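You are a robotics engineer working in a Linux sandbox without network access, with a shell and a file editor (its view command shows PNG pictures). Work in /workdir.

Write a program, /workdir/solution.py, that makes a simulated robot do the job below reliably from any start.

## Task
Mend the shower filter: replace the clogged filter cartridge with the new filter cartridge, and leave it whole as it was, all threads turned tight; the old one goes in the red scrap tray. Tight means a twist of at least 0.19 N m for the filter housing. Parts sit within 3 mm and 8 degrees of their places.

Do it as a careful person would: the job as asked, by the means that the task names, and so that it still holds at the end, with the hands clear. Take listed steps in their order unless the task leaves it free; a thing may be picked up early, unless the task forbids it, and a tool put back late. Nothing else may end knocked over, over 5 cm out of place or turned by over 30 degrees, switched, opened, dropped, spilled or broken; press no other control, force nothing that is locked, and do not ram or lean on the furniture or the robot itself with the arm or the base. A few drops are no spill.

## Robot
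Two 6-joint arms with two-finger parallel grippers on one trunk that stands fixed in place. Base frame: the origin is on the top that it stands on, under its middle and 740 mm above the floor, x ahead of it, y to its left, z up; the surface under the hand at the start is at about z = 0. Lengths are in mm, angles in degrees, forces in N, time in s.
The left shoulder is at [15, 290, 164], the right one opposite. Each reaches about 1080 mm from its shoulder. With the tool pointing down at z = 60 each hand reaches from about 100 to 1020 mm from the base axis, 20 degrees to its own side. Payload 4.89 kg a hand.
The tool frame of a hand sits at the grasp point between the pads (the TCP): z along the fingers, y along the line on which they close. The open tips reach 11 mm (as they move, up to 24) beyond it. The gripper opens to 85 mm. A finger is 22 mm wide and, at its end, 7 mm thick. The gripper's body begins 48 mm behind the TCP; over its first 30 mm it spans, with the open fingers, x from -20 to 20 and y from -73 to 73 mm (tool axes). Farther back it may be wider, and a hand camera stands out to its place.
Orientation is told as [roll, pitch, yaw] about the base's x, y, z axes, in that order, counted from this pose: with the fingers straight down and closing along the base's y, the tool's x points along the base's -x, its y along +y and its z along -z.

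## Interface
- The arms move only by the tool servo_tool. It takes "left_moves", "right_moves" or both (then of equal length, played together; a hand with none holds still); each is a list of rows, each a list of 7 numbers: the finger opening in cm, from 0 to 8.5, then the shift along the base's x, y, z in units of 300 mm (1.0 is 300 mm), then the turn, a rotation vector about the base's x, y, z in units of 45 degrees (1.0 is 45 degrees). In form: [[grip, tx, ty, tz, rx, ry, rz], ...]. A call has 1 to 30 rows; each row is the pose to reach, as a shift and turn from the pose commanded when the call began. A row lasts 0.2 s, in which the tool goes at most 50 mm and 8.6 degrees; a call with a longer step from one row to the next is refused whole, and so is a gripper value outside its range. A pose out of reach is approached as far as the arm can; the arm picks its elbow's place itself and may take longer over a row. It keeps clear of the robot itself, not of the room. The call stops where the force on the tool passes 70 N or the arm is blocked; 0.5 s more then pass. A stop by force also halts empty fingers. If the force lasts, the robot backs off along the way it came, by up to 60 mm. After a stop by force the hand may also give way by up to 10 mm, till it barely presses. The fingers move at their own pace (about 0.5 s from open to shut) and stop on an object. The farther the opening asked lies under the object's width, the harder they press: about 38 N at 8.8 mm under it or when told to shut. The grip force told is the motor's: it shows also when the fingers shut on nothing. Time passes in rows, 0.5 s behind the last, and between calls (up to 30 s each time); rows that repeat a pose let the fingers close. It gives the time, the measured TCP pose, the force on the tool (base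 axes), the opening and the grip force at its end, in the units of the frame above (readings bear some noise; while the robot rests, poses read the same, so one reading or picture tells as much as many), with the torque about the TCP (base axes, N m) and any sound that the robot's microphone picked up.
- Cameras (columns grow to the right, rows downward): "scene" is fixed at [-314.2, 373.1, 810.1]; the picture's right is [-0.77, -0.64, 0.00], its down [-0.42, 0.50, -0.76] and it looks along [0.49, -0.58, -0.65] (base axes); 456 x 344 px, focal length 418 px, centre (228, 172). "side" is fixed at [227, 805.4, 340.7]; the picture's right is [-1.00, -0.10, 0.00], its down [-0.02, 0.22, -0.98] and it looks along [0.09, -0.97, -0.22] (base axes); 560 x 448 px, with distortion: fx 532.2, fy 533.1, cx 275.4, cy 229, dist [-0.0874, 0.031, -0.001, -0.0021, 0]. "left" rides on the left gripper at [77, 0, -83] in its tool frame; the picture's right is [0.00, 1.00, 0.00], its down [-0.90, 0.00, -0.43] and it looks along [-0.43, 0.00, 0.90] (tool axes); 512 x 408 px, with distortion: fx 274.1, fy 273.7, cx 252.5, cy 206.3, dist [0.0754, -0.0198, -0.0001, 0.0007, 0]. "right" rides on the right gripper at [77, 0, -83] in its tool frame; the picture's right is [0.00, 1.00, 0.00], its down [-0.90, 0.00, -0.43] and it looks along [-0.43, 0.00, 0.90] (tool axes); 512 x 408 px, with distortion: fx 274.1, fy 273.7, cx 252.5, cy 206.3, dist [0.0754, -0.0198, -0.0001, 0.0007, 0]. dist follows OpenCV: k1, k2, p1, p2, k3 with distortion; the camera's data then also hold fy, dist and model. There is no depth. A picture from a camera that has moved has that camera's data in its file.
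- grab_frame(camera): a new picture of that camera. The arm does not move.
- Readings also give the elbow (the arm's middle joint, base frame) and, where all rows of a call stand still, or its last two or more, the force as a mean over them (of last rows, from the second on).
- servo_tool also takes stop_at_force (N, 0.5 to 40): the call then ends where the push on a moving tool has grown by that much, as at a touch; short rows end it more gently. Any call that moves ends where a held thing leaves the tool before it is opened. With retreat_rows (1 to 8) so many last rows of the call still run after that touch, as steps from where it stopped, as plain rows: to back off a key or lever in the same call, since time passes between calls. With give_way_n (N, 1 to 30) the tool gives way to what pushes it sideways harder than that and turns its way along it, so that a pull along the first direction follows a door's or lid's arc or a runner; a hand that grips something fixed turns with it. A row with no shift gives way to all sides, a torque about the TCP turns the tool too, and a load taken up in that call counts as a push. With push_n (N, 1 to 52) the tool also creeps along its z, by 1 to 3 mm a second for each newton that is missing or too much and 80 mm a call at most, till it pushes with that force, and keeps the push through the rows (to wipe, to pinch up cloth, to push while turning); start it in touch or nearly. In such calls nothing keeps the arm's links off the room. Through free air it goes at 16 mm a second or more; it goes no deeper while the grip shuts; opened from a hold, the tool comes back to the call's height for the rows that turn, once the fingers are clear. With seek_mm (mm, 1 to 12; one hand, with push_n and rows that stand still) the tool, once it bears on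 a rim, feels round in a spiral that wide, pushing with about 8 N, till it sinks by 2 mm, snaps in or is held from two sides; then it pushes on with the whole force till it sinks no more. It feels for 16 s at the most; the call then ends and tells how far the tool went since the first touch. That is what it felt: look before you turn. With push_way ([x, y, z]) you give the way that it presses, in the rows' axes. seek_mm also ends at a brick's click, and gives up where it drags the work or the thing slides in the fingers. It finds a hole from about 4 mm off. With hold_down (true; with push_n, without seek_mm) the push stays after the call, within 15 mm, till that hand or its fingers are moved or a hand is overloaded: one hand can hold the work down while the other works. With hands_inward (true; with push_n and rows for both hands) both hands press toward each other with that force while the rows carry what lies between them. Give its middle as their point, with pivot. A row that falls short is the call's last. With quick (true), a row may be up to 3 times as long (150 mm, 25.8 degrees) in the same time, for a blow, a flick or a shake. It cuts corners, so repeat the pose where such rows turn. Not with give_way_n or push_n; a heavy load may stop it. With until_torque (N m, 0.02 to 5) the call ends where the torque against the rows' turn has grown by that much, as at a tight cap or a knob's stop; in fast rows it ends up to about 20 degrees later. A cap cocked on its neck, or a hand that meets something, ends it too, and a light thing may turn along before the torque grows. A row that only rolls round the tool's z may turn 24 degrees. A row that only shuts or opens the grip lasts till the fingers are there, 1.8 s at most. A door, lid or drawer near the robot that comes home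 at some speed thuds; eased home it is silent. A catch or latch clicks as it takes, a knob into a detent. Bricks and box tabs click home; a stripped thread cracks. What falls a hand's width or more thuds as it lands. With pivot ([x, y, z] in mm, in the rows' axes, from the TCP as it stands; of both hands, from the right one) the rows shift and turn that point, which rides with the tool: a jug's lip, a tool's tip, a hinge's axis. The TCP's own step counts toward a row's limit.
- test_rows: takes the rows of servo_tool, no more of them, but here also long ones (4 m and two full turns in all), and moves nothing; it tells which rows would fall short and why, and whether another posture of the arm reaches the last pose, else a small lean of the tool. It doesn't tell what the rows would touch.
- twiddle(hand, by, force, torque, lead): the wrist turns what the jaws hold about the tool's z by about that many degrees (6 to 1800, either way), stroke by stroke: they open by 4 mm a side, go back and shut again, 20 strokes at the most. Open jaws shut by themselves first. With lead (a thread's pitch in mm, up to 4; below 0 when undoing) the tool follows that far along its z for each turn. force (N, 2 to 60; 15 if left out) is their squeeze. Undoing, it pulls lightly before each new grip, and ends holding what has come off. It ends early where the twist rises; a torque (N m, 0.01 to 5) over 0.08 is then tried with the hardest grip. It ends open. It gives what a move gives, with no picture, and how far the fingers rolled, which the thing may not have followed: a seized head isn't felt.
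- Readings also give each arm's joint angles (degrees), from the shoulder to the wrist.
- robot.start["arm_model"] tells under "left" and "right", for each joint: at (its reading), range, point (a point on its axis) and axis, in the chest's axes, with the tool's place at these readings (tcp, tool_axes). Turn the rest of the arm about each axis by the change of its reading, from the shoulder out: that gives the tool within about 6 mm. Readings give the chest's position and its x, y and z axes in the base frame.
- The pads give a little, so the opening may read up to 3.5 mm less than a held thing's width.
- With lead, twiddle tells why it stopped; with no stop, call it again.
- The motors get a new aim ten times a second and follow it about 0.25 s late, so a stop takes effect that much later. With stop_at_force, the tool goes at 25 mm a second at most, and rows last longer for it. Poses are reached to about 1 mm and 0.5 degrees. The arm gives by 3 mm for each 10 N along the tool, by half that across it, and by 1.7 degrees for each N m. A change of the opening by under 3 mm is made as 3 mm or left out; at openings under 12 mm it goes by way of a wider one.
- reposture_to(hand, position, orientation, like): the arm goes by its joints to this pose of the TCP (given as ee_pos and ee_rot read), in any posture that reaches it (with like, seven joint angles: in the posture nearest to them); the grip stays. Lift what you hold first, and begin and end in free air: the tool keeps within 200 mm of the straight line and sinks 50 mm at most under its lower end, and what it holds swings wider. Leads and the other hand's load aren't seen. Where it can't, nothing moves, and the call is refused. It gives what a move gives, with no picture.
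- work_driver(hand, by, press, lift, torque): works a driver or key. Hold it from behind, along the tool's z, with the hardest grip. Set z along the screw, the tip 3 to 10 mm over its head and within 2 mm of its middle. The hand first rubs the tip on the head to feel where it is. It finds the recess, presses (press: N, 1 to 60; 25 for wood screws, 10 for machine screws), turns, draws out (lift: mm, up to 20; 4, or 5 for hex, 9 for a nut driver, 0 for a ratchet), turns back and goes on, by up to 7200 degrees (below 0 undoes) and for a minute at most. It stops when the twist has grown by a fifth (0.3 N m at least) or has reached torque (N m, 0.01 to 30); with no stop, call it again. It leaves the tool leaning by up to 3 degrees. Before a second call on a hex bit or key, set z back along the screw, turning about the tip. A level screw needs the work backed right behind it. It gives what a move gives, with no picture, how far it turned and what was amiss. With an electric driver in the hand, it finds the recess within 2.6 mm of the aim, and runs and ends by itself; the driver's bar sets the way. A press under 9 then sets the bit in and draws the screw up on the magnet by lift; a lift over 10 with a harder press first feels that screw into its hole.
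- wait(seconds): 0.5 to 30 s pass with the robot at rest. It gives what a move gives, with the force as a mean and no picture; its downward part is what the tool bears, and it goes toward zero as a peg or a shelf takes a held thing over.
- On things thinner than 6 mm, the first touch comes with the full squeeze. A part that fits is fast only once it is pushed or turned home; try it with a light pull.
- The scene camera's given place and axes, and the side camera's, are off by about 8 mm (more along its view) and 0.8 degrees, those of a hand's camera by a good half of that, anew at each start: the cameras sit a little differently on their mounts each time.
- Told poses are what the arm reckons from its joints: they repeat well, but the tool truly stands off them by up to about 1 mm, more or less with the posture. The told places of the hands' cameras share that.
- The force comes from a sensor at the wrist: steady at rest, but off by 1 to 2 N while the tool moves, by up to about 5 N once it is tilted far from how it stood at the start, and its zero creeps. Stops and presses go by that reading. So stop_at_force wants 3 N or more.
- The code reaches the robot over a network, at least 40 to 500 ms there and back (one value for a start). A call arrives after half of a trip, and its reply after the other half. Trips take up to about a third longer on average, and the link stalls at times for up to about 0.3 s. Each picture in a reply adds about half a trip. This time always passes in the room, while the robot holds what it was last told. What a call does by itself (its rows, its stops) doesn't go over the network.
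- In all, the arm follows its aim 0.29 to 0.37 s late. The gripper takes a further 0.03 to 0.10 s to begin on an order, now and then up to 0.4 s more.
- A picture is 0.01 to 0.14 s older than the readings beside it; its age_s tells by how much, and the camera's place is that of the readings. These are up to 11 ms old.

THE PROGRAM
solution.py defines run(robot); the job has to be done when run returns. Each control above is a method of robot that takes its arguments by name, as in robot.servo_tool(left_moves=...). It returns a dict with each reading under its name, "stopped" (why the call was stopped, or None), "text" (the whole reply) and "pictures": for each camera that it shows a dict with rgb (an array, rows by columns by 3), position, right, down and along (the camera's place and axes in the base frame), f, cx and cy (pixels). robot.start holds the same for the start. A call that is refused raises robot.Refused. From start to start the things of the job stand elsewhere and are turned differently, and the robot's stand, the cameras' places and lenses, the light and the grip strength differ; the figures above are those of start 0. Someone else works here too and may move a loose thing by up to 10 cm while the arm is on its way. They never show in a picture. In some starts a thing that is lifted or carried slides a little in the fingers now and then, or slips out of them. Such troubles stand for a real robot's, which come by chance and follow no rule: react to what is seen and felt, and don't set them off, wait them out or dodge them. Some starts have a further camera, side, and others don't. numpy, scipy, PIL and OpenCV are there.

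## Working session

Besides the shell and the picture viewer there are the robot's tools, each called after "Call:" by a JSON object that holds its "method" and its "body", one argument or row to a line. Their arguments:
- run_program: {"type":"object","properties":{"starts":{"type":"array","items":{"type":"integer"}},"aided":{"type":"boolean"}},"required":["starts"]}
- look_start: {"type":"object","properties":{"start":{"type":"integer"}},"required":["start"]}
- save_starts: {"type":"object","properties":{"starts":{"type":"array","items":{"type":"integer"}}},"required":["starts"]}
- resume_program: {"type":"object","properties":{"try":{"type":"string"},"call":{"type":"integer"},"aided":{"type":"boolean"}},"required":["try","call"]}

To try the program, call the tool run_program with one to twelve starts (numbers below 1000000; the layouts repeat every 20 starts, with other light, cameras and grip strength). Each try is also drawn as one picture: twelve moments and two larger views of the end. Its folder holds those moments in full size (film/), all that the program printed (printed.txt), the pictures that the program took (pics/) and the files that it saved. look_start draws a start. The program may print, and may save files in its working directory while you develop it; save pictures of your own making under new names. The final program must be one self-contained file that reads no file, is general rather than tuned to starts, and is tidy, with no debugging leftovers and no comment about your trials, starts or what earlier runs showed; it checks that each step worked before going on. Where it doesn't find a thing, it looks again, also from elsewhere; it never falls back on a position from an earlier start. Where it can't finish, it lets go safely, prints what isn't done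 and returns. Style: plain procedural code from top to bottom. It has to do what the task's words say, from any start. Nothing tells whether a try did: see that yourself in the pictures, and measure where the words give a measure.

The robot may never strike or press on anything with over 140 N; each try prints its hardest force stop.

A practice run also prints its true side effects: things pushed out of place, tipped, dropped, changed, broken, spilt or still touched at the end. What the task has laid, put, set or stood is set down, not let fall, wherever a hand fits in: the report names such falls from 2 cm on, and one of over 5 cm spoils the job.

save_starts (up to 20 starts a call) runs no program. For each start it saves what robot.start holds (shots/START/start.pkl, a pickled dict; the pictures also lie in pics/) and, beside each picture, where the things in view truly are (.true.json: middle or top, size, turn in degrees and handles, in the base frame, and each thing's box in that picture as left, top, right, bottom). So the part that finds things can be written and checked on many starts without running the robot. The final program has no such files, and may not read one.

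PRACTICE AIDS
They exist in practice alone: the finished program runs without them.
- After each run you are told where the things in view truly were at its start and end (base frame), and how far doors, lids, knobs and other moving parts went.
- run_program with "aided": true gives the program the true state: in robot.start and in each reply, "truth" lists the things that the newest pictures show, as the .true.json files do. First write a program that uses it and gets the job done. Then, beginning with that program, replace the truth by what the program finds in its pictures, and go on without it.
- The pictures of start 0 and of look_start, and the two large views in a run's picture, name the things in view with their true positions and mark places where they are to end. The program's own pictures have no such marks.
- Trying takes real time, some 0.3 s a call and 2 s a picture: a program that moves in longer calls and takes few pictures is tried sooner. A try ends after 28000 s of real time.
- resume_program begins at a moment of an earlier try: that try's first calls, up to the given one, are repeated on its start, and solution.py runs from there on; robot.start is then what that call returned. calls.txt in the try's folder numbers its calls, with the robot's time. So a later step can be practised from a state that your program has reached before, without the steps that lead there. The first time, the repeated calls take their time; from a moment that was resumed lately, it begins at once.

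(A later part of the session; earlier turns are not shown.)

```bash
cd /workdir && ls && ls dev runs | head -100 && wc -l dev/main.py
```

```text
dev
pics
runs
shots
solution.py
start0
dev:
aided.py
base.py
cal.pkl
cam.py
data.py
ed.py
exp1.py
from.sh
geo.py
geo2.py
inj_drop.py
inj_survey.py
lg.sh
main.py
mk.sh
mont.py
mot.py
off.py
ov.py
pm.py
prof.py
sets.py
sum.py
t1.py
t10.py
t11.py
t12.py
t13.py
t14.py
t15.py
t16.py
t17.py
t18.py
t2.py
t3.py
t4.py
t5.py
t6.py
t7.py
t8.py
t9.py
vis.py
wrap.py

runs:
002_start0
003_start0
004_start0
005_start0
006_start0
007_start0
008_start9
009_start9
010_start1
010_start2
010_start3
010_start4
010_start5
010_start6
011_start10
011_start11
011_start12
011_start13
011_start14
011_start15
011_start16
011_start17
011_start18
011_start19
011_start7
011_start8
012_start102
012_start109
012_start113
013_start0
014_start1
014_start15
014_start2
014_start7
014_start8
014_start9
015_start3
015_start4
015_start5
015_start6
982 dev/main.py
```

```bash
cd /workdir && sed -n 1,520p dev/main.py
```

```text
"""Replaces the shower filter's cartridge, with the right arm and its hand camera.

Lengths are in mm and angles in degrees. A hand pose is [x, y, z, pitch, yaw], the jaws closing on a level line.
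A round part's place is the middle of its foot followed by its axis; a flat thing's place is [x, y, heading].
"""
from types import SimpleNamespace

import cv2
import numpy as np
from scipy.optimize import least_squares
from scipy.spatial.transform import Rotation as Rot

HOUSING, CAP, OLD, NEW = 'housing', 'strainer cap', 'clogged cartridge', 'new cartridge'
BLOCK, TRAY, LEAFLET = 'filter block', 'scrap tray', 'leaflet'
FILTER, TABLE = 'filter', 'table'

# Heights count from the part's foot: grasp is the TCP's in a grip from above, waist is where a slanted grip holds,
# skin is where its colour is checked. seat is the height of the foot when the part is set on the filter.
# A ring is (radius, height, the end it shows from, whether it shows from the side); a wall is (radius, from, to).
# least is the score from which a thing counts as seen.
CARTRIDGE = dict(
    radius=21, height=80, seat=50, grasp=76, waist=46, shut=32, open=66, skin=36, least=0.5,
    rings=[(6.9, 80, 1, 1), (20.8, 72, 1, 1), (20.8, 63, 0, 1), (20.8, 9, 0, 1), (21, 0.5, -1, 1)],
    walls=[(20.8, 0, 72), (6.9, 72, 80)])
PARTS = {
    CAP: dict(
        radius=21, height=13, seat=122, grasp=24, waist=6.5, shut=37, open=62, skin=9, least=0.5, colour='blue',
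        rings=[(14.7, 13, 1, 0), (20.8, 11.3, 1, 1), (21, 0.5, -1, 1)],
        walls=[(21, 0, 12)]),
    OLD: dict(CARTRIDGE, colour='brown'),
    NEW: dict(CARTRIDGE, colour='grey'),
    HOUSING: dict(
        radius=29, height=96, seat=71, grasp=76, waist=58, shut=44, open=76, skin=80, least=0.33, colour='any',
        rings=[(9.4, 96, 1, 0), (13.3, 96, 1, 1), (24.9, 80, 1, 1), (27.7, 77, 1, 1), (26.9, 15.2, 0, 1),
               (29.1, 13.5, 0, 1), (28.8, 0.3, -1, 1), (26, 0.5, -1, 0)],
        walls=[(28.9, 0, 14), (27.5, 16, 77)]),
}
FLATS = {
    BLOCK: dict(colour='brown', solid=True, step=7, headings=np.arange(-90, 90, 10), least=0.35,
                corners=[(-45, -55, 22.7), (45, -55, 22.7), (45, 55, 22.7), (-45, 55, 22.7)]),
    TRAY: dict(colour='red', solid=True, step=10, headings=np.arange(-90, 90, 10), least=0.35,
               corners=[(-74, -54, 30), (74, -54, 30), (74, 54, 30), (-74, 54, 30)]),
    LEAFLET: dict(colour='grey', solid=False, step=14, headings=np.arange(-60, 61, 4), least=0.2,
                  corners=[(0, -210, 0), (77, -210, 133), (77, 210, 133), (0, 210, 0)]),
}
LAYER = {OLD: 0, NEW: 0, CAP: 1, HOUSING: 2}
HOUSING_HOME, THREAD_PITCH, TIGHT = 62, 3, 0.33
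TRAY_FLOOR, TRAY_HALF = 4, (73, 53)

UP = np.array([0.0, 0.0, 1.0])
SIDE = {'left': 1, 'right': -1}
ARM_BASE, WRIST_OFFSET = np.array([60.0, 420.0]), 133
WORK_MIDDLE, WORK_RADIUS = np.array([330.0, 0.0]), 480
LOOKOUTS = np.array([[230, -170, 420, 0, 0], [230, 110, 420, 0, 0], [400, -30, 420, 0, 170], [280, 120, 420, 0, 90],
                     [330, 280, 420, 0, 0], [280, -120, 420, 0, -90], [380, -320, 420, 0, 0]], float)
HOVER, TRIES = 85, 8


class Stuck(Exception):
    pass


def unit(v):
    return v / np.maximum(np.linalg.norm(v, axis=-1, keepdims=True), 1e-9)


def level(heading):
    return np.array([np.cos(np.radians(heading)), np.sin(np.radians(heading)), 0.0])


def wrapped(angle):
    return (angle + 180) % 360 - 180


def disc(centre, radius, step):
    line = np.arange(-(radius // step), radius // step + 1) * step
    grid = np.stack(np.meshgrid(line, line), -1).reshape(-1, 2)
    return grid[np.linalg.norm(grid, axis=1) <= radius] + centre[:2]


def combine(firsts, seconds):
    return np.c_[np.repeat(firsts, len(seconds), 0), np.tile(seconds, (len(firsts), 1))].astype(float)


# ---------------------------------------------------------------- moving

def here(job, hand='right'):
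    """The hand's pose, its yaw counted on past 180 as far as the wrist is wound."""
    _, pitch, yaw = job.reading[hand + '_ee_rot']
    joints = job.reading[hand + '_joint angles']
    wound = SIDE[hand] * (joints[6] - joints[0])
    return np.r_[job.reading[hand + '_ee_pos'], pitch, wound + wrapped(yaw - wound)]


def tool_now(job, hand='right'):
    return Rot.from_euler('xyz', job.reading[hand + '_ee_rot'], degrees=True) * Rot.from_rotvec([0, np.pi, 0])


def tool_of(pose):
    return Rot.from_euler('yz', pose[..., 3:] + [180, 0], degrees=True)


def raised(pose, dz):
    return pose + [0, 0, dz, 0, 0]


def bearing(point, hand='right'):
    """The yaw that has the wrist in the middle of its range at this point."""
    x, y = point[0] - ARM_BASE[0], point[1] - SIDE[hand] * ARM_BASE[1]
    return np.degrees(np.arctan2(y, x) + SIDE[hand] * np.arcsin(min(1, WRIST_OFFSET / np.hypot(x, y))))


def finger_reach(opening):
    return 24 - 13 * (opening / 85) ** 2.6


def split(start, goals, step, turn):
    poses = [start]
    for goal in goals:
        way = goal - poses[-1]
        count = int(np.ceil(max(1, np.linalg.norm(way[:3]) / step, np.linalg.norm(way[3:]) / turn)))
        poses += list(np.linspace(poses[-1], goal, count + 1)[1:])
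    return np.array(poses[1:])


def rows_for(job, origin, tool, poses, hand='right'):
    rows, last = [], np.zeros(3)
    for pose in poses:
        turn = (tool_of(pose) * tool.inv()).as_rotvec(degrees=True)
        last = min(turn, turn - 360 * unit(turn), key=lambda v: np.linalg.norm(v - last))
        rows.append([job.grip[hand] / 10, *((pose[:3] - origin) / 300).tolist(), *(last / 45).tolist()])
    return {hand + '_moves': rows}


def move(job, *goals, step=45, hand='right', **options):
    """Goes through the poses; False if the move was stopped."""
    poses = split(here(job, hand), goals, step, 7.5)
    origin, tool = here(job, hand)[:3], tool_now(job, hand)
    for first in range(0, len(poses), 30):
        batch = poses[first:first + 30]
        job.reading = job.robot.servo_tool(**rows_for(job, origin, tool, batch, hand), **options)
        if job.reading['stopped']:
            return False
        origin, tool = batch[-1, :3], tool_of(batch[-1])
    return True


def spin(job, degrees, count, **options):
    """Turns the hand about the vertical in so many rows; False if the turn was stopped."""
    rows = [[job.grip['right'] / 10, 0, 0, 0, 0, 0, float(degrees) * (i + 1) / count / 45] for i in range(count)]
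    job.reading = job.robot.servo_tool(right_moves=rows, **options)
    return not job.reading['stopped']


def jaws(job, opening):
    job.grip['right'] = opening
    spin(job, 0, 1)


def gripping(job):
    return job.reading['right_grasp_force'] > 3 or job.reading['right_opening'] > job.grip['right'] + 3


def park_left_arm(job):
    """Swings the left arm out to its own side."""
    start = here(job, 'left')
    angle = bearing(start, 'left')
    out = np.sqrt(max(0, np.hypot(*(start[:2] - ARM_BASE)) ** 2 - WRIST_OFFSET ** 2))
    way = [np.r_[start[:2], max(start[2], 400), 0, start[4]]]
    for t in np.linspace(0, 1, 13)[1:]:
        swing = angle + (120 - angle) * t
        place = level(swing) * (out + (400 - out) * min(1, 3 * t)) + level(swing - 90) * WRIST_OFFSET
        way.append(np.r_[ARM_BASE + place[:2], 400, 0, start[4] + (120 - start[4]) * t])
    if not move(job, *way, hand='left'):
        raise Stuck('the left arm was stopped on its way to the side')


# ---------------------------------------------------------------- keeping clear

def seen_from(place, points):
    """Points in the axes of a flat thing."""
    offset = points[..., :2] - place[:2]
    return offset @ level(place[2])[:2], offset @ level(place[2] + 90)[:2]


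def outside(place, half, points):
    """How far points lie outside a rectangle on the table; below zero inside."""
    x, y = np.abs(seen_from(place, points))
    x, y = x - half[0], y - half[1]
    return np.hypot(np.maximum(x, 0), np.maximum(y, 0)) + np.minimum(np.maximum(x, y), 0)


def gaps(job, points, skip=()):
    """The distance from each point to the nearest known thing."""
    z = points[..., 2]
    posts = [((0, 0), 70, 130), (ARM_BASE, 80, 150), (ARM_BASE * [1, -1], 80, 150)]
    prisms = [(np.linalg.norm(points[..., :2] - at, axis=-1) - radius, z - top) for at, radius, top in posts]
    for name, place in job.places.items():
        if name in skip:
            continue
        if name == BLOCK:
            prisms.append((outside(place, (45, 72), points), z - 24))
            prisms.append((np.linalg.norm(points[..., :2] - place[:2], axis=-1) - 34, z - 74))
        elif name == TRAY:
            prisms.append((np.abs(outside(place, TRAY_HALF, points)) - 3, z - 30))
        elif name == LEAFLET:
            x, y = seen_from(place, points)
            prisms.append((np.abs(y) - 210, np.max([0.5 * z - 0.87 * x, x - 193, z - 265], 0)))
        else:
            along = (points - place[:3]) @ place[3:]
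            across = np.linalg.norm(points - place[:3] - along[..., None] * place[3:], axis=-1)
            prisms.append((across - PARTS[name]['radius'], np.maximum(-along, along - PARTS[name]['height'])))
    return np.min([np.hypot(np.maximum(a, 0), np.maximum(b, 0)) + np.minimum(np.maximum(a, b), 0)
                   for a, b in prisms], 0)


def hand_balls(poses, opening):
    """Middles and radii of balls that cover the hand at each pose, the two fingertips first."""
    half = opening / 2
    balls = [(0, side * y, z, r) for y, z, r in [(half + 4, 12, 11), (half + 10, -10, 14), (half / 2 + 32, -35, 18),
                                                 (52, -63, 22)] for side in (1, -1)]
    balls = np.array(balls + [(0, 0, -95, 45), (85, 0, -93, 32), (0, 0, -160, 45), (0, 0, -215, 50), (0, 0, -280, 90)])
    return poses[:, None, :3] + balls[:, :3] @ tool_of(poses).as_matrix().transpose(0, 2, 1), balls[:, 3]


def choose(job, poses, costs, opening, skip):
    """The index of the cheapest pose that has room and that the arm reaches from above, or None."""
    middles, radii = hand_balls(poses, opening)
    room = np.minimum((gaps(job, middles, skip) - radii).min(1), (middles[..., 2] - radii)[:, 4:].min(1) + 10)
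    costs = costs - np.minimum(room, 30) + 0.02 * np.abs(poses[:, 4] - here(job)[4])
    for i in [i for i in np.argsort(costs) if room[i] > 1][:80]:
        way = split(here(job), [*crossing(job, raised(poses[i], HOVER)), poses[i]], 150, 60)
        if job.robot.test_rows(**rows_for(job, here(job)[:3], tool_now(job), way))['text'].startswith('every row'):
            return i
    return None


def crossing(job, goal):
    """The two ends of the lowest straight path from above the hand to above the goal that clears everything."""
    start = here(job)
    for z in range(100, 500, 10):
        ends = [np.r_[pose[:2], max(pose[2], z), pose[3:]] for pose in (start, goal)]
        poses = split(ends[0], ends, 20, 15)
        middles, radii = hand_balls(poses, job.grip['right'])
        if job.hold:
            part = PARTS[job.hold.name]
            feet, axes = np.split(np.array([held_place(pose, job.hold.lie) for pose in poses])[:, None], 2, -1)
            middles = np.concatenate([middles, feet + axes * [[[10], [part['height'] - 10]]]], 1)
            radii = np.r_[radii, part['radius'], part['radius']]
        if (np.minimum(gaps(job, middles), middles[..., 2] - PARTS[HOUSING]['height']) - radii).min() > 3:
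            break
    return ends


def travel_over(job, goal):
    """Rises and crosses to above the goal."""
    up, over = crossing(job, goal)
    return move(job, up, step=20 if job.hold else 45) and move(job, over, step=30 if job.hold else 45)


def travel(job, goal):
    return travel_over(job, goal) and move(job, goal)


# ---------------------------------------------------------------- pictures

def look(job):
    """A picture of the hand camera, free of distortion and in shares of the table's colour."""
    job.reading = job.robot.wait(seconds=0.5)
    picture = job.robot.grab_frame(camera='right')['pictures']['right']
    rgb = picture['rgb'].astype(np.float32)
    if job.table_colour is None:
        job.table_colour = np.median(rgb[:len(rgb) * 3 // 5].reshape(-1, 3), 0)
    focal, centre = np.array([picture['f'], picture.get('fy', picture['f'])]), np.array([picture['cx'], picture['cy']])
    lens = np.r_[np.c_[np.diag(focal), centre], [UP]]
    maps = cv2.initUndistortRectifyMap(lens, np.array(picture.get('dist', [0] * 5), float), None, lens,
                                       rgb.shape[1::-1], cv2.CV_32FC1)
    img = cv2.remap(rgb / job.table_colour, *maps, cv2.INTER_CUBIC, borderMode=cv2.BORDER_REPLICATE)
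    view = aimed(dict(img=np.maximum(img, 0.01), focal=focal, centre=centre,
                      told_eye=np.array(picture['position'], float),
                      told_axes=np.array([picture['right'], picture['down'], picture['along']], float).T), job.mount)
    view['free'] = without_fingers(job, view, cv2.remap(np.ones_like(rgb[..., 0]), *maps, cv2.INTER_NEAREST))
    return view


def aimed(view, mount):
    """The view with its camera shifted and turned on its mount."""
    return dict(view, eye=view['told_eye'] + view['told_axes'] @ mount[:3],
                axes=view['told_axes'] @ Rot.from_rotvec(mount[3:6], degrees=True).as_matrix())


def pixels(view, points):
    local = (points - view['eye']) @ view['axes']
    return view['centre'] + view['focal'] * local[..., :2] / np.maximum(local[..., 2:], 1)


def sample(img, uv):
    grid = uv.reshape(-1, uv.shape[-2], 2).astype(np.float32)
    return cv2.remap(img, grid, None, cv2.INTER_LINEAR).reshape(uv.shape[:-1] + img.shape[2:])


def without_fingers(job, view, mask):
    half, tip = job.reading['right_opening'] / 2, finger_reach(job.reading['right_opening'])
    for side in (1, -1):
        for piece in ([(12, half, tip + 1), (12, half + 9, tip + 1), (12, half, -18), (14, half + 14, -18)],
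                      [(14, half + 2, -18), (16, half + 20, -20), (18, 74, -42), (18, 74, -60), (18, half / 2, -60)]):
            corners = [(front * x, side * y, z) for x, y, z in piece for front in (1, -1)]
            uv = pixels(view, here(job)[:3] + tool_now(job).apply(corners))
            cv2.fillConvexPoly(mask, cv2.convexHull(np.round(uv).astype(np.int32)), 0)
    return cv2.erode(mask, np.ones((3, 3)), borderValue=0)


def colour_mask(view, colour):
    r, g, b = cv2.split(cv2.GaussianBlur(view['img'], (0, 0), 1))
    warm, yellow = (r - b) / (r + b), (g - b) / (r + b)
    masks = {'any': g > 0, 'blue': warm < -0.18, 'grey': np.abs(warm) < 0.14,
             'brown': (warm > 0.17) & (yellow > 0.25 * warm), 'red': (warm > 0.25) & (yellow < 0.2 * warm)}
    return masks[colour].astype(np.float32)


def edge_field(view, name, blur):
    """Edge normals, about 1 long on a clear edge: pointing into a flat thing, at twice their angle for a part."""
    if name in PARTS or name == LEAFLET:
        img = 2 * np.sqrt(view['img'])
    else:
        img = colour_mask(view, FLATS[name]['colour'])
    img = cv2.GaussianBlur(img, (0, 0), blur)
    gx, gy = (np.atleast_3d(cv2.Sobel(img, cv2.CV_32F, *way)) * (blur + 0.5) / 8 for way in ((1, 0), (0, 1)))
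    xx, yy, xy = (gx * gx).mean(2), (gy * gy).mean(2), (gx * gy).mean(2)
    if name in PARTS:
        return np.dstack([xx - yy, 2 * xy]) / (xx + yy + 0.018 ** 2)[..., None]
    return np.dstack([gx.mean(2), gy.mean(2)]) / np.sqrt(xx + yy + 0.08 ** 2)[..., None]


def blur_for(view, point, mm):
    return max(0.7, mm * view['focal'][0] / np.linalg.norm(view['eye'] - point))


# ---------------------------------------------------------------- outlines

def round_outline(part, places, eye):
    """Points on the edges that the eye sees, the piece of edge that each stands for, and points for the colour."""
    foot, axis = places[:, None, :3], unit(places[:, None, 3:])
    above = ((eye - foot) * axis).sum(-1, keepdims=True)
    near = eye - foot - above * axis
    graze = np.minimum(part['radius'] / np.linalg.norm(near, axis=-1, keepdims=True), 1)
    near = unit(near)
    side = np.cross(axis, near)
    points, pieces = [], []
    for radius, height, end, wall in part['rings']:
        count = int(radius * 0.6) + 8
        span = np.where(end * (above - height) > 0, np.pi, wall * np.arccos(graze))
        turn = span * ((2 * np.arange(count)[:, None] + 1) / count - 1)
        points.append(foot + height * axis + radius * (np.cos(turn) * near + np.sin(turn) * side))
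        pieces.append((np.cos(turn) * side - np.sin(turn) * near) * 2 * radius * span / count)
    for radius, low, high in part['walls']:
        count = int((high - low) / 9) + 2
        heights = low + (high - low) * (np.arange(count)[:, None] + 0.5) / count
        for flank in (side, -side):
            points.append(foot + heights * axis + radius * (graze * near + np.sqrt(1 - graze ** 2) * flank))
            pieces.append(np.repeat(axis * (graze < 1) * (high - low) / count, count, 1))
    turn = np.linspace(0, 2 * np.pi, 10, endpoint=False)[:, None]
    skin = foot + part['skin'] * axis + 0.85 * part['radius'] * (np.cos(turn) * near + np.sin(turn) * side)
    return np.concatenate(points, 1), np.concatenate(pieces, 1), skin


def flat_outline(flat, places, eye):
    """As round_outline; where a solid thing shows a wall, its outline runs along that wall's foot."""
    corners = np.array(flat['corners'], float)
    sides = np.roll(corners, -1, 0) - corners
    rim = (corners[:, None] + sides[:, None] * np.linspace(0.08, 0.92, 16)[:, None]).reshape(-1, 3)
    turn = Rot.from_rotvec(places[:, 2:] * UP, degrees=True).as_matrix().transpose(0, 2, 1)
    shift = places[:, None] * [1, 1, 0]
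    points, pieces = rim @ turn + shift, np.repeat(sides / 16, 16, 0) @ turn
    if flat['solid']:
        points[..., 2] *= np.cross(pieces, eye - points)[..., 2] > 0
    return points, pieces, (0.88 * rim[::3] + 0.12 * corners.mean(0)) @ turn + shift


def trace(view, name, places):
    """The outline in the picture for each place: points, normals, lengths of their pieces, and colour points."""
    outline, shape = (round_outline, PARTS[name]) if name in PARTS else (flat_outline, FLATS[name])
    points, pieces, skin = outline(shape, places, view['eye'])
    uv = pixels(view, points)
    along = (pixels(view, points + 0.01 * pieces) - uv) * 100
    return uv, unit(along[..., ::-1] * [1, -1]), np.linalg.norm(along, axis=-1), pixels(view, skin)


def scores(views, name, places, mm):
    """How well, up to 1, the thing at each place fits the views that show it best, give or take mm."""
    result = np.zeros((len(views), len(places)))
    middle = places.mean(0)[:3] * [1, 1, name in PARTS]
    for row, view in zip(result, views):
        colour = colour_mask(view, {**PARTS, **FLATS}[name]['colour']) * view['free']
        field = edge_field(view, name, blur_for(view, middle, mm))
        for first in range(0, len(places), 2000):
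            uv, normal, length, skin = trace(view, name, places[first:first + 2000])
            if name in PARTS:
                normal = np.stack([normal[..., 0] ** 2 - normal[..., 1] ** 2, 2 * normal.prod(-1)], -1)
            seen = length * sample(view['free'], uv)
            edges = ((sample(field, uv) * normal).sum(-1) * seen).sum(1) / np.maximum(seen.sum(1), 0.7 * length.sum(1))
            coloured = (sample(colour, skin).sum(1) + 0.1) / (sample(view['free'], skin).sum(1) + 0.2)
            row[first:first + 2000] = edges * np.minimum(coloured / 0.6, 1)
    return np.sort(result, 0)[-2 if name in PARTS else -3:].mean(0)


def nearest_edges(view, name, place, reach):
    """The edge point nearest to each outline point, with the outline's normal scaled by how clear that edge is."""
    uv, normal, length, _ = (a[0] for a in trace(view, name, place[None]))
    offsets = np.arange(-reach - 1, reach + 1.1, 0.5)
    profile = sample(cv2.GaussianBlur(view['img'], (0, 0), 0.7), uv[:, None] + offsets[:, None] * normal[:, None])
    slope = (profile[:, 4:] - profile[:, :-4]) / 2
    slope = np.linalg.norm(slope, axis=-1) if name in PARTS else np.maximum(slope[..., 0] - slope[..., 2], 0)
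    offsets = offsets[2:-2]
    best = np.clip(np.argmax(slope * (1 - 0.5 * (offsets / reach) ** 2), 1), 1, len(offsets) - 2)
    before, peak, after = (slope[np.arange(len(uv)), best + k] for k in (-1, 0, 1))
    fine = np.clip(0.25 * (before - after) / np.minimum(before - 2 * peak + after, -1e-6), -0.5, 0.5)
    weight = peak ** 2 / (peak ** 2 + 0.03 ** 2) * (peak >= 0.9 * np.maximum(before, after))
    weight *= sample(view['free'], uv) * np.minimum(length / 4, 1)
    return uv + (offsets[best] + fine)[:, None] * normal, normal * np.sqrt(weight)[:, None]


def misses(view, name, place, edges, normals):
    return ((trace(view, name, place[None])[0][0] - edges) * normals).sum(1)


def fit(views, name, place, ways):
    """Shifts a part's place along the ways, each as long as it is likely, till its outline lies on the edges."""
    x = np.zeros(len(ways))
    for mm in (2.5, 1.5, 1, 1):
        found = [(view, nearest_edges(view, name, place + x @ ways, max(2, blur_for(view, place[:3], mm))))
                 for view in views]
        x = least_squares(lambda x: np.concatenate([misses(v, name, place + x @ ways, *e) for v, e in found] + [x]),
                          x, loss='soft_l1', f_scale=0.4, max_nfev=8).x
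    place = place + x @ ways
    return np.r_[place[:3], unit(place[3:])]


def best_match(views, name, places, ways, mm, fits=3):
    """Fits the part from the most promising of the places; gives the best place and its score."""
    if not len(places):
        return None, 0
    rough, starts = scores(views, name, places, mm), []
    for i in np.argsort(-rough)[:400]:
        apart = all(np.linalg.norm((places[i] - other) * [1, 1, 1, 20, 20, 20]) > 4 * mm for other in starts)
        if not starts or (apart and len(starts) < fits and rough[i] > 0.7 * rough.max()):
            starts.append(places[i])
    fitted = np.array([fit(views, name, place, ways) for place in starts])
    fine = scores(views, name, fitted, 0.5)
    return fitted[fine.argmax()], fine.max()


# ---------------------------------------------------------------- finding things

SLIDES = np.diag([10, 10, 0, 0, 0, 0.0])[:2]
ANY_WAY = np.diag([10, 10, 4, 0.1, 0.1, 0.1])


def on_filter(job, name):
    place = job.places.get(name)
    return place is not None and place[2] > 40 and np.linalg.norm(place[:2] - job.places[BLOCK][:2]) < 16


def floor_under(job, points):
    if TRAY not in job.places:
        return np.zeros(points.shape[:-1])
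    return TRAY_FLOOR * (outside(job.places[TRAY], TRAY_HALF, points) < 0)


def middle_of(name, place):
    return place[:3] + place[3:] * PARTS[name]['height'] / 2


def find_flat(views, name, centre=WORK_MIDDLE, radius=WORK_RADIUS, headings=None):
    flat = FLATS[name]
    spots = disc(centre, radius, flat['step'])
    if flat['solid']:
        near = [sample(cv2.dilate(colour_mask(v, flat['colour']), np.ones((41, 41))),
                       pixels(v, combine(spots, [[25]]))) for v in views]
        spots = np.r_[spots[np.sum(near, 0) > min(len(views), 2) - 0.5], [centre[:2]]]
    places = combine(spots, np.c_[flat['headings'] if headings is None else headings])
    place = places[scores(views, name, places, flat['step'] / 2).argmax()]
    places = combine(disc(place, flat['step'] * 1.2, flat['step'] / 4), np.c_[place[2] + np.arange(-7, 8)])
    fine = scores(views, name, places, flat['step'] / 4)
    return places[fine.argmax()] if fine.max() > flat['least'] else None


def without_known(job, view):
    """The view with all known things blanked out."""
    rows, columns = view['free'].shape
    uv = np.dstack(np.meshgrid(np.arange(1.5, columns, 4), np.arange(1.5, rows, 4)))
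    rays = np.dstack([(uv - view['centre']) / view['focal'], np.ones(uv.shape[:2])]) @ view['axes'].T
    rays /= np.minimum(rays[..., 2:], -0.1)
    clear = np.all([gaps(job, view['eye'] + rays * (z - view['eye'][2])) > 4 for z in range(0, 270, 9)], 0)
    return dict(view, free=view['free'] * cv2.resize(clear.astype(np.float32), (columns, rows)))


def resting_places(job, views, name):
    """Where the part could be standing, upended or lying: wherever two views show plenty of sharp edges."""
    part = PARTS[name]
    spots = combine(disc(WORK_MIDDLE, WORK_RADIUS, 5), [[part['radius']]])
    spots = spots[(gaps(job, spots) > 10) & (np.abs(spots[:, 0] - WORK_MIDDLE[0]) < 325)]
    busy = []
    for view in views:
        detail = cv2.GaussianBlur(view['img'], (0, 0), 1) / cv2.GaussianBlur(view['img'], (0, 0), 2.5)
        sharp = (np.abs(detail - 1).mean(2) > 0.025) * cv2.erode(view['free'], np.ones((7, 7)))
        sharp *= cv2.dilate(colour_mask(view, part['colour']), np.ones((5, 5)))
        busy.append(sample(cv2.GaussianBlur(sharp, (0, 0), 14), pixels(view, spots)))
    spots = spots[np.sort(busy, 0)[-2] > 0.11]
    spots[:, 2] = floor_under(job, spots)
    lies = [np.r_[0, 0, 0, UP]] + [np.r_[UP * part['height'], -UP]] * (name == CAP)
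    lies += [np.r_[UP * part['radius'] - level(h) * part['height'] / 2, level(h)] for h in range(0, 360, 12)]
    places = (np.pad(spots, ((0, 0), (0, 3)))[:, None] + lies).reshape(-1, 6)
    core = places[:, :3] + places[:, 3:] * part['height'] * np.array([0.25, 0.45, 0.65])[:, None, None]
    return places[gaps(job, core).min(0) > part['radius'] - 8]


def came_to_rest(job, name, place):
    """The place, set square on its floor if it is nearly so."""
    half, middle = PARTS[name]['height'] / 2, middle_of(name, place)
```

```bash
cd /workdir && sed -n 520,1000p dev/main.py
```

```text
    half, middle = PARTS[name]['height'] / 2, middle_of(name, place)
    square = np.r_[middle[:2], floor_under(job, middle) + half]
    if abs(place[5]) > 0.985 and abs(middle[2] - square[2]) < 5:
        axis = UP * np.sign(place[5])
        return np.r_[square - axis * half, axis]
    return place


def search(job, views, name):
    """Looks for a part on the filter, then among the things not yet known; False if it isn't seen."""
    part, score = PARTS[name], 0
    if not any(on_filter(job, other) for other in PARTS if LAYER[other] >= LAYER[name]):
        stacked = combine(disc(job.places[BLOCK], 6, 3), [np.r_[part['seat'] + dz, UP] for dz in range(-9, 27, 3)])
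        place, score = best_match(views, name, stacked, ANY_WAY / 4, 1.5)
    if score < 0.56:
        unknown = [without_known(job, view) for view in views]
        place, score = best_match(unknown, name, resting_places(job, unknown, name), ANY_WAY, 2.5, fits=10)
    if score > part['least']:
        job.places[name] = came_to_rest(job, name, place)
    return name in job.places


def still_there(job, views, name, radius, mm):
    """The part's place, if the best match within the radius lies close to where it was last seen."""
    place = job.places[name]
    found, score = best_match(views, name, combine(disc(place, radius, 1.5 * mm), [place[2:]]), SLIDES, mm)
    return found if score > PARTS[name]['least'] and np.linalg.norm(found - place) < 12 else None


def covered(job, name):
    return on_filter(job, name) and any(on_filter(job, other) for other in PARTS if LAYER[other] > LAYER[name])


def find_again(job, views, name):
    """Looks for a flat thing round its last place, or everywhere if it has none; False if it isn't seen."""
    last = job.places.get(name)
    if last is None:
        place = find_flat(views, name)
    else:
        place = find_flat(views, name, last, 115, last[2] + np.arange(-32, 33, 8))
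    if place is not None:
        job.places[name] = place
    return place is not None


def look_round(job, views=()):
    """Brings the places of the tray and of all uncovered parts up to date, from as many lookouts as it takes."""
    views, found = list(views), {job.hold.name} if job.hold else set()
    while True:
        if len(views) > 1:
            if TRAY not in found and find_again(job, views, TRAY):
                found.add(TRAY)
            for name in [n for n in PARTS if n in job.places and n not in found and not covered(job, n)]:
                if still_there(job, views, name, 30, 1.5) is not None:
                    found.add(name)
                elif len(views) > 2:
                    del job.places[name]
        if len(views) > 2:
            for name in [n for n in PARTS if n not in job.places and n not in found]:
                job.done.discard(name)
                if search(job, views, name):
                    found.add(name)
        if len(views) == len(LOOKOUTS) or (TRAY in found and all(n in found or covered(job, n) for n in PARTS)):
            return
        travel(job, LOOKOUTS[len(views)])
        views.append(look(job))


def calibrate(job, views, near_views):
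    """Finds how the camera sits on its mount, and the filter's axis, from the block's top and the housing's rims."""
    guess = np.r_[np.zeros(6), job.places[BLOCK]]
    spread = np.r_[5, 5, 9, 0.5, 0.5, 0.5, 30, 30, 10]
    x = np.r_[job.mount, job.places[BLOCK]]

    def place_of(name, x):
        return x[6:] if name == BLOCK else np.r_[x[6:8], HOUSING_HOME, UP]

    for reach in (6, 4, 2.5, 2.5) if near_views else (12, 7, 4, 2.5):
        found = []
        for view, name in [(v, BLOCK) for v in views + near_views] + [(v, HOUSING) for v in near_views]:
            view = aimed(view, x)
            edges, normals = nearest_edges(view, name, place_of(name, x), reach)
            if name == BLOCK:
                rim, brown = flat_outline(FLATS[BLOCK], x[None, 6:], view['eye'])[0][0], colour_mask(view, 'brown')
                sight = rim + (view['eye'] - rim) * np.linspace(0, 125, 14)[:, None, None] / view['eye'][2]
                clear = (rim[:, 2] > 0) & (np.linalg.norm(sight[..., :2] - x[6:8], axis=-1).min(0) > 33)
                clear &= sample(brown, edges + 3 * unit(normals)) > sample(brown, edges - 3 * unit(normals)) + 0.5
                normals = normals * clear[:, None]
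            found.append((view, name, edges, normals))
        x = least_squares(lambda x: np.concatenate([misses(aimed(v, x), n, place_of(n, x), *e) for v, n, *e in found]
                                                   + [0.3 * (x - guess) / spread]),
                          x, loss='soft_l1', f_scale=0.3, x_scale=spread, max_nfev=30).x
    job.mount, job.places[BLOCK], job.places[HOUSING] = x[:6], x[6:], place_of(HOUSING, x)
    if scores([aimed(v, x) for v in near_views or views], HOUSING, job.places[HOUSING][None], 1.5)[0] < 0.35:
        raise Stuck('the housing was not seen on the filter block')


def survey(job):
    """Finds the filter, trains the camera on it, and finds the other things."""
    views = []
    move(job, np.r_[here(job)[:2], LOOKOUTS[0, 2], here(job)[3:]])
    while len(views) < len(LOOKOUTS) and not (BLOCK in job.places and LEAFLET in job.places):
        move(job, LOOKOUTS[len(views)])
        views.append(look(job))
        for name in (BLOCK, LEAFLET):
            if len(views) > 2 and name not in job.places:
                find_again(job, views, name)
    if BLOCK not in job.places:
        raise Stuck('the filter was not found')
    block = job.places[BLOCK]
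    yaw, above = bearing(block), []
    for turn, z in ((135, 320), (45, 230), (-45, 320), (-135, 230)):
        travel(job, np.r_[block[:2] + 45 * level(yaw + turn)[:2], z, 0, yaw + turn])
        above.append(look(job))
    calibrate(job, views + above, [])
    near = []
    if not reach_round_housing(job, yaw + 30):
        raise Stuck('the hand was stopped on its way to the housing')
    for turn in (0, -180):
        spin(job, turn, 1 - turn // 20)
        near.append(look(job))
    calibrate(job, views + above, near)
    for name in (OLD, CAP):
        job.places[name] = np.r_[job.places[BLOCK][:2], PARTS[name]['seat'], UP]
    views = [aimed(view, job.mount) for view in views]
    find_again(job, views, LEAFLET)
    look_round(job, views)


# ---------------------------------------------------------------- taking and putting

def lie_in_hand(pose, place):
    """A part's foot along the tool's x and z, and its axis's lean about the closing line against the tool."""
    foot = tool_of(pose).inv().apply(place[:3] - pose[:3])
    return np.array([foot[0], foot[2], np.degrees(np.arctan2(place[3:] @ level(pose[4]), place[5])) - pose[3]])


def held_place(pose, lie):
    lean = np.radians(pose[3] + lie[2])
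    return np.r_[pose[:3] + tool_of(pose).apply([lie[0], 0, lie[1]]), np.sin(lean) * level(pose[4]) + np.cos(lean) * UP]


def off_the_floor(pose, floor, opening):
    """The pose, raised if need be so that the fingertips stay over the floor."""
    pitch = np.radians(pose[3])
    tips = pose[2] - finger_reach(opening) * np.cos(pitch) - 11 * abs(np.sin(pitch))
    return raised(pose, max(0, floor + 2 - tips))


def plan_grasp(job, name):
    """The hand's pose, and the pitch at which the part is to be set down: upright, or on its side if it is upended."""
    part, place = PARTS[name], job.places[name]
    foot, axis = place[:3], place[3:]
    yaws = np.arange(0, 360, 15)
    if np.hypot(*axis[:2]) > 0.1:
        yaws = np.degrees(np.arctan2(axis[1], axis[0])) + np.array([0, 180])
    options = []
    for yaw in bearing(foot) + wrapped(yaws - bearing(foot)):
        lean = np.degrees(np.arctan2(axis @ level(yaw), axis[2]))
        turns = [0] if name == OLD and abs(lean) > 25 else [lean] if abs(lean) < 135 else [90, -90]
        for turn, slant in [(turn, slant) for turn in turns for slant in (0, 30, -35, 45, 60, 75)]:
            pose = np.r_[foot + part['grasp'] * axis, turn + slant, yaw]
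            if slant or abs(lean) > 25:
                pose[:3] = foot + part['waist'] * axis - 12 * tool_of(pose).apply(UP)
            if -36 < pose[3] < 61 and abs(yaw - bearing(foot)) < 176:
                options.append(np.r_[off_the_floor(pose, floor_under(job, foot), 2 * part['radius']), slant])
    options = np.reshape(options, (-1, 6))
    skip = [name] + [other for other in PARTS if on_filter(job, name) and on_filter(job, other)]
    best = choose(job, options[:, :5], np.abs(options[:, 5]), part['open'], skip) if len(options) else None
    if best is None:
        raise Stuck(f'the hand has no way to grip the {name}')
    return options[best, :5], options[best, 5]


def take(job, name):
    """Grips the part, looking on the way whether it is still there."""
    part = PARTS[name]
    if name == HOUSING and on_filter(job, name) and job.places[name][2] < part['seat'] + 3:
        return unscrew(job)
    jaws(job, part['open'])
    pose, pitch = plan_grasp(job, name)
    if not travel(job, raised(pose, HOVER)):
        return False
    for _ in range(2):
        place = still_there(job, [look(job)], name, 35, 1)
        if place is None:
            del job.places[name]
            return False
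        pose[:2] += place[:2] - job.places[name][:2]
        job.places[name] = place
        if here(job)[2] > pose[2] + 50:
            move(job, raised(pose, 50), step=20)
        if not move(job, pose, pose, step=5, stop_at_force=8):
            return False
    return close_on(job, name, pitch)


def close_on(job, name, pitch=0):
    jaws(job, PARTS[name]['shut'])
    if not gripping(job):
        jaws(job, PARTS[name]['open'])
        return False
    job.hold = SimpleNamespace(name=name, lie=lie_in_hand(here(job), job.places.pop(name)), pitch=pitch)
    job.done.discard(name)
    job.turned[name] -= here(job)[4]
    return True


def open_up(job):
    """Lets go where the hand is."""
    name = job.hold.name
    if gripping(job):
        job.places[name] = held_place(here(job), job.hold.lie)
    job.turned[name] += here(job)[4]
    job.hold = None
    jaws(job, PARTS[name]['open'])


def slid_places(pose, place, slides):
    """The held part's place after each slide: sunk, tipped between the pads, and shifted along the tool's x and y."""
    tool = tool_of(pose)
    pad = pose[:3] + tool.apply([0, 0, 10])
    turns = Rot.from_rotvec(slides[:, 1:2] * tool.apply([0, 1, 0]), degrees=True)
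    shifts = tool.apply(np.pad(slides[:, 2:], ((0, 0), (0, 1)))) - slides[:, :1] * UP
    return np.c_[pad + shifts + turns.apply(place[:3] - pad), turns.apply(place[3:])]


def check_lie(job, view):
    """Sees whether the part has sunk or tipped between the fingers, and believes so only on clear evidence."""
    pose, hold = here(job), job.hold
    slides = combine(combine(np.c_[0:15], np.c_[-18:19]), disc(np.zeros(2), 1.2, 0.8))
    places = slid_places(pose, held_place(pose, hold.lie), slides)
    fits = scores([view], hold.name, places, 0.5) - np.abs(slides) @ [0.003, 0.003, 0.02, 0]
    if fits.max() > max(PARTS[hold.name]['least'], fits[np.abs(slides[:, :2]).max(1) <= 1].max() + 0.05):
        lie = lie_in_hand(pose, places[fits.argmax()])
        hold.pitch -= wrapped(lie[2] - hold.lie[2])
        hold.lie = lie


def put_pose(job, spot, yaw):
    """The hand's pose that has the held part resting on the spot."""
    part, pose = PARTS[job.hold.name], np.array([0, 0, 0, job.hold.pitch, yaw], float)
    place = held_place(pose, job.hold.lie)
    half = abs(place[5]) * part['height'] / 2 + np.hypot(*place[3:5]) * part['radius']
    pose[:3] = spot + half * UP - middle_of(job.hold.name, place)
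    return pose


def free_spots(job):
    """Roomy spots on the table near the filter, the best first."""
    spots = combine(combine(np.c_[110:500:15], np.c_[-330:331:15]), [[0]])
    room = np.minimum(gaps(job, spots + 10 * UP), 80) - 1000 * floor_under(job, spots)
    room -= 0.1 * np.linalg.norm(spots[:, :2] - job.places[BLOCK][:2], axis=1)
    room -= 1000 * (np.abs(np.linalg.norm(spots[:, :2] - ARM_BASE * [1, -1], axis=1) - 490) > 210)
    best = []
    while len(best) < 6:
        best.append(spots[room.argmax()])
        room -= 1000 * (np.linalg.norm(spots - best[-1], axis=1) < 60)
    return best


def plan_put(job, where):
    """The spot for the held part and the hand's yaw there, or None."""
    name, skip = job.hold.name, []
    if where == FILTER:
        spots, skip = [np.r_[job.places[BLOCK][:2], PARTS[name]['seat']]], [n for n in PARTS if on_filter(job, n)]
    else:
        spots = [np.r_[job.places[TRAY][:2], TRAY_FLOOR]] if where == TRAY else free_spots(job)
    as_it_was = where == FILTER and name != NEW
    yaws = np.arange(0, 360, 15) + (-job.turned[name] if as_it_was else here(job)[4])
    options = [(spot, yaw, 8 * rank + as_it_was * abs(wrapped(yaw + job.turned[name])) * 2)
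               for rank, spot in enumerate(spots) for yaw in bearing(spot) + wrapped(yaws - bearing(spot))]
    poses = np.array([off_the_floor(put_pose(job, spot, yaw), spot[2], 42) for spot, yaw, _ in options])
    best = choose(job, poses, np.array([option[2] for option in options]), PARTS[name]['open'], skip)
    return None if best is None else options[best][:2]


def lower(job, pose):
    """Sinks to the pose or to the first touch; gives how far above the pose the hand has stopped."""
    if move(job, raised(pose, 10), step=5, stop_at_force=4):
        move(job, raised(pose, -5), step=2.5, stop_at_force=4)
    return here(job)[2] - pose[2]


def put(job, where):
    """Carries the held part to the filter, the tray or a free spot and sets it down; False if it isn't set there."""
    name, plan = job.hold.name, plan_put(job, where)
    if plan is None:
        return False
    spot, yaw = plan
    beside = put_pose(job, spot, yaw)
    if where == FILTER:
        beside[:3] += 60 * level(yaw + 90) * np.sign(level(yaw + 90) @ (here(job)[:3] - spot))
    if not (travel_over(job, beside) and gripping(job)):
        return False
    view = look(job)
    check_lie(job, view)
    if where == TRAY and find_again(job, [view], TRAY) and np.linalg.norm(job.places[TRAY][:2] - spot[:2]) > 12:
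        return False
    pose = off_the_floor(put_pose(job, spot, yaw), spot[2], 42) if where != FILTER else put_pose(job, spot, yaw)
    if not travel_over(job, pose):
        return False
    high = lower(job, pose)
    if where == FILTER and gripping(job):
        spin(job, 0, 8, push_n=8, give_way_n=1)
        if here(job)[2] - pose[2] > 3 and gripping(job):
            spin(job, 0, 3, push_n=8, seek_mm=4)
        high = here(job)[2] - pose[2]
    if high > 12 or not gripping(job):
        return False
    open_up(job)
    return inspect(job, name, where)


def inspect(job, name, where):
    """Draws the open hand up and sees, from two heights, whether the part rests as it should."""
    views = [look(job)]
    move(job, raised(here(job), HOVER), step=20)
    views.append(look(job))
    place = job.places[name]
    places = combine(disc(place, 4.5, 1.5), [place[2:] + [dz, 0, 0, 0] for dz in np.arange(-12, 4, 1.5)])
    place, score = best_match(views, name, places, ANY_WAY, 1)
    if score < PARTS[name]['least']:
        del job.places[name]
        return False
    job.places[name] = came_to_rest(job, name, place)
    if where == FILTER:
        off = place[:3] - np.r_[job.places[BLOCK][:2], PARTS[name]['seat']]
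        return np.hypot(*off[:2]) < 2.7 and off[2] < 2.2 and np.hypot(*place[3:5]) < 0.09
    return True


def arrived(job, name, where):
    if name not in job.places:
        return False
    if where == TABLE:
        return not on_filter(job, name)
    return name in job.done and (where == FILTER or floor_under(job, middle_of(name, job.places[name])) > 0)


def transfer(job, name, where):
    """Brings the part to the filter, to the tray or off the filter, finding it anew after any mishap."""
    for _ in range(TRIES):
        if arrived(job, name, where):
            return
        if where == FILTER and not all(below in job.done for below in (NEW, CAP) if LAYER[below] < LAYER[name]):
            return
        if name in job.places and (where != TRAY or TRAY in job.places) and take(job, name):
            straight = abs(job.hold.pitch) + abs(job.hold.lie[2]) < 25
            there = TABLE if where == FILTER and not straight else where
            if put(job, there) and there != TABLE:
                job.done.add(name)
            set_down_anywhere(job)
        look_round(job)
    if not arrived(job, name, where):
        raise Stuck(f'the {name} could not be moved' if name in job.places else f'the {name} was not found')


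def set_down_anywhere(job):
    """Frees the hand if it still holds a part."""
    for _ in range(3):
        if job.hold and gripping(job) and not put(job, TABLE) and job.hold and gripping(job):
            look_round(job)
    if job.hold:
        if gripping(job):
            lower(job, np.r_[here(job)[:2], 25, here(job)[3:]])
        open_up(job)


# ---------------------------------------------------------------- the thread

def reach_round_housing(job, yaw):
    pose = np.r_[job.places[BLOCK][:2], job.places[HOUSING][2] + PARTS[HOUSING]['grasp'], 0, yaw]
    jaws(job, 85)
    if np.linalg.norm(here(job)[:3] - pose[:3]) > 10 and not travel(job, raised(pose, 45)):
        return False
    return move(job, pose, pose, step=5, stop_at_force=8)


def unscrew(job):
    """Turns the housing stroke by stroke till a light pull lifts it; it is then in the hand."""
    if not reach_round_housing(job, bearing(job.places[BLOCK]) - 150):
        return False
    for _ in range(8):
        if not close_on(job, HOUSING):
            return False
        turned = spin(job, 300, 15, push_n=4, push_way=[0, 0, 1])
        if turned and move(job, raised(here(job), 6), step=2, stop_at_force=6) and gripping(job):
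            job.hold.lie = np.array([0, PARTS[HOUSING]['grasp'], 0.0])
            return True
        open_up(job)
        if not turned:
            return False
        spin(job, -300, 13)
    raise Stuck('the housing does not come off')


def screw_home(job):
    """Runs the housing down its thread, slowly at the end, and turns it tight; False if it isn't home and tight."""
    yaw, tight = bearing(job.places[BLOCK]) + 150, False
    to_go = 360 * (min(job.places[HOUSING][2], PARTS[HOUSING]['seat']) - HOUSING_HOME) / THREAD_PITCH
    if not reach_round_housing(job, yaw):
        return False
    for _ in range(7):
        zero = job.reading['right_moment'][2]
        if not close_on(job, HOUSING):
            return False
        if to_go > 400:
            runs = spin(job, -300, 20, push_n=4, until_torque=0.2)
        else:
            runs = all(spin(job, -100, 30, push_n=4, until_torque=0.15) for _ in range(3))
        for _ in range(0 if runs else 12):
            if not tight:
                spin(job, -2, 2)
                tight = job.reading['right_moment'][2] - zero > TIGHT
        to_go -= yaw - here(job)[4]
        open_up(job)
        if tight:
            break
        spin(job, yaw - here(job)[4], 15)
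        move(job, np.r_[job.places[BLOCK][:2], here(job)[2], 0, yaw])
    return inspect(job, HOUSING, FILTER) and tight and job.places[HOUSING][2] < HOUSING_HOME + 2


# ---------------------------------------------------------------- the job

def assemble(job):
    """Stacks the parts on the head; a part that is knocked off on the way is put on again first."""
    for _ in range(3):
        for name in (NEW, CAP, HOUSING):
            if name not in job.done:
                for above in (HOUSING, CAP):
                    if LAYER[above] > LAYER[name] and on_filter(job, above):
                        transfer(job, above, TABLE)
                transfer(job, name, FILTER)
        if HOUSING in job.done and screw_home(job):
            return
        job.done.discard(HOUSING)
        look_round(job)
    raise Stuck('the housing is not home and tight')


def run(robot):
    job = SimpleNamespace(robot=robot, reading=robot.start, grip={'left': 85, 'right': 85}, mount=np.zeros(6),
                          table_colour=None, places={}, hold=None, done=set(), turned=dict.fromkeys(PARTS, 0))
    steps = ['unscrew the housing', 'take off the strainer cap', 'put the clogged cartridge in the tray',
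             'fit the new cartridge, the cap and the housing']
    try:
        park_left_arm(job)
        survey(job)
        for name, where in ((HOUSING, TABLE), (CAP, TABLE), (OLD, TRAY)):
            transfer(job, name, where)
            steps.pop(0)
        assemble(job)
        steps = ['see that the clogged cartridge is still in the tray']
        look_round(job)
        transfer(job, OLD, TRAY)
        print('The filter is mended and tight, and the clogged cartridge is in the tray.')
    except (Stuck, robot.Refused) as reason:
        print(f'Stopped: {reason}. Not done: {"; ".join(steps)}.')
        set_down_anywhere(job)
        jaws(job, 85)
        move(job, np.r_[here(job)[:2], LOOKOUTS[0, 2], here(job)[3:]])
```

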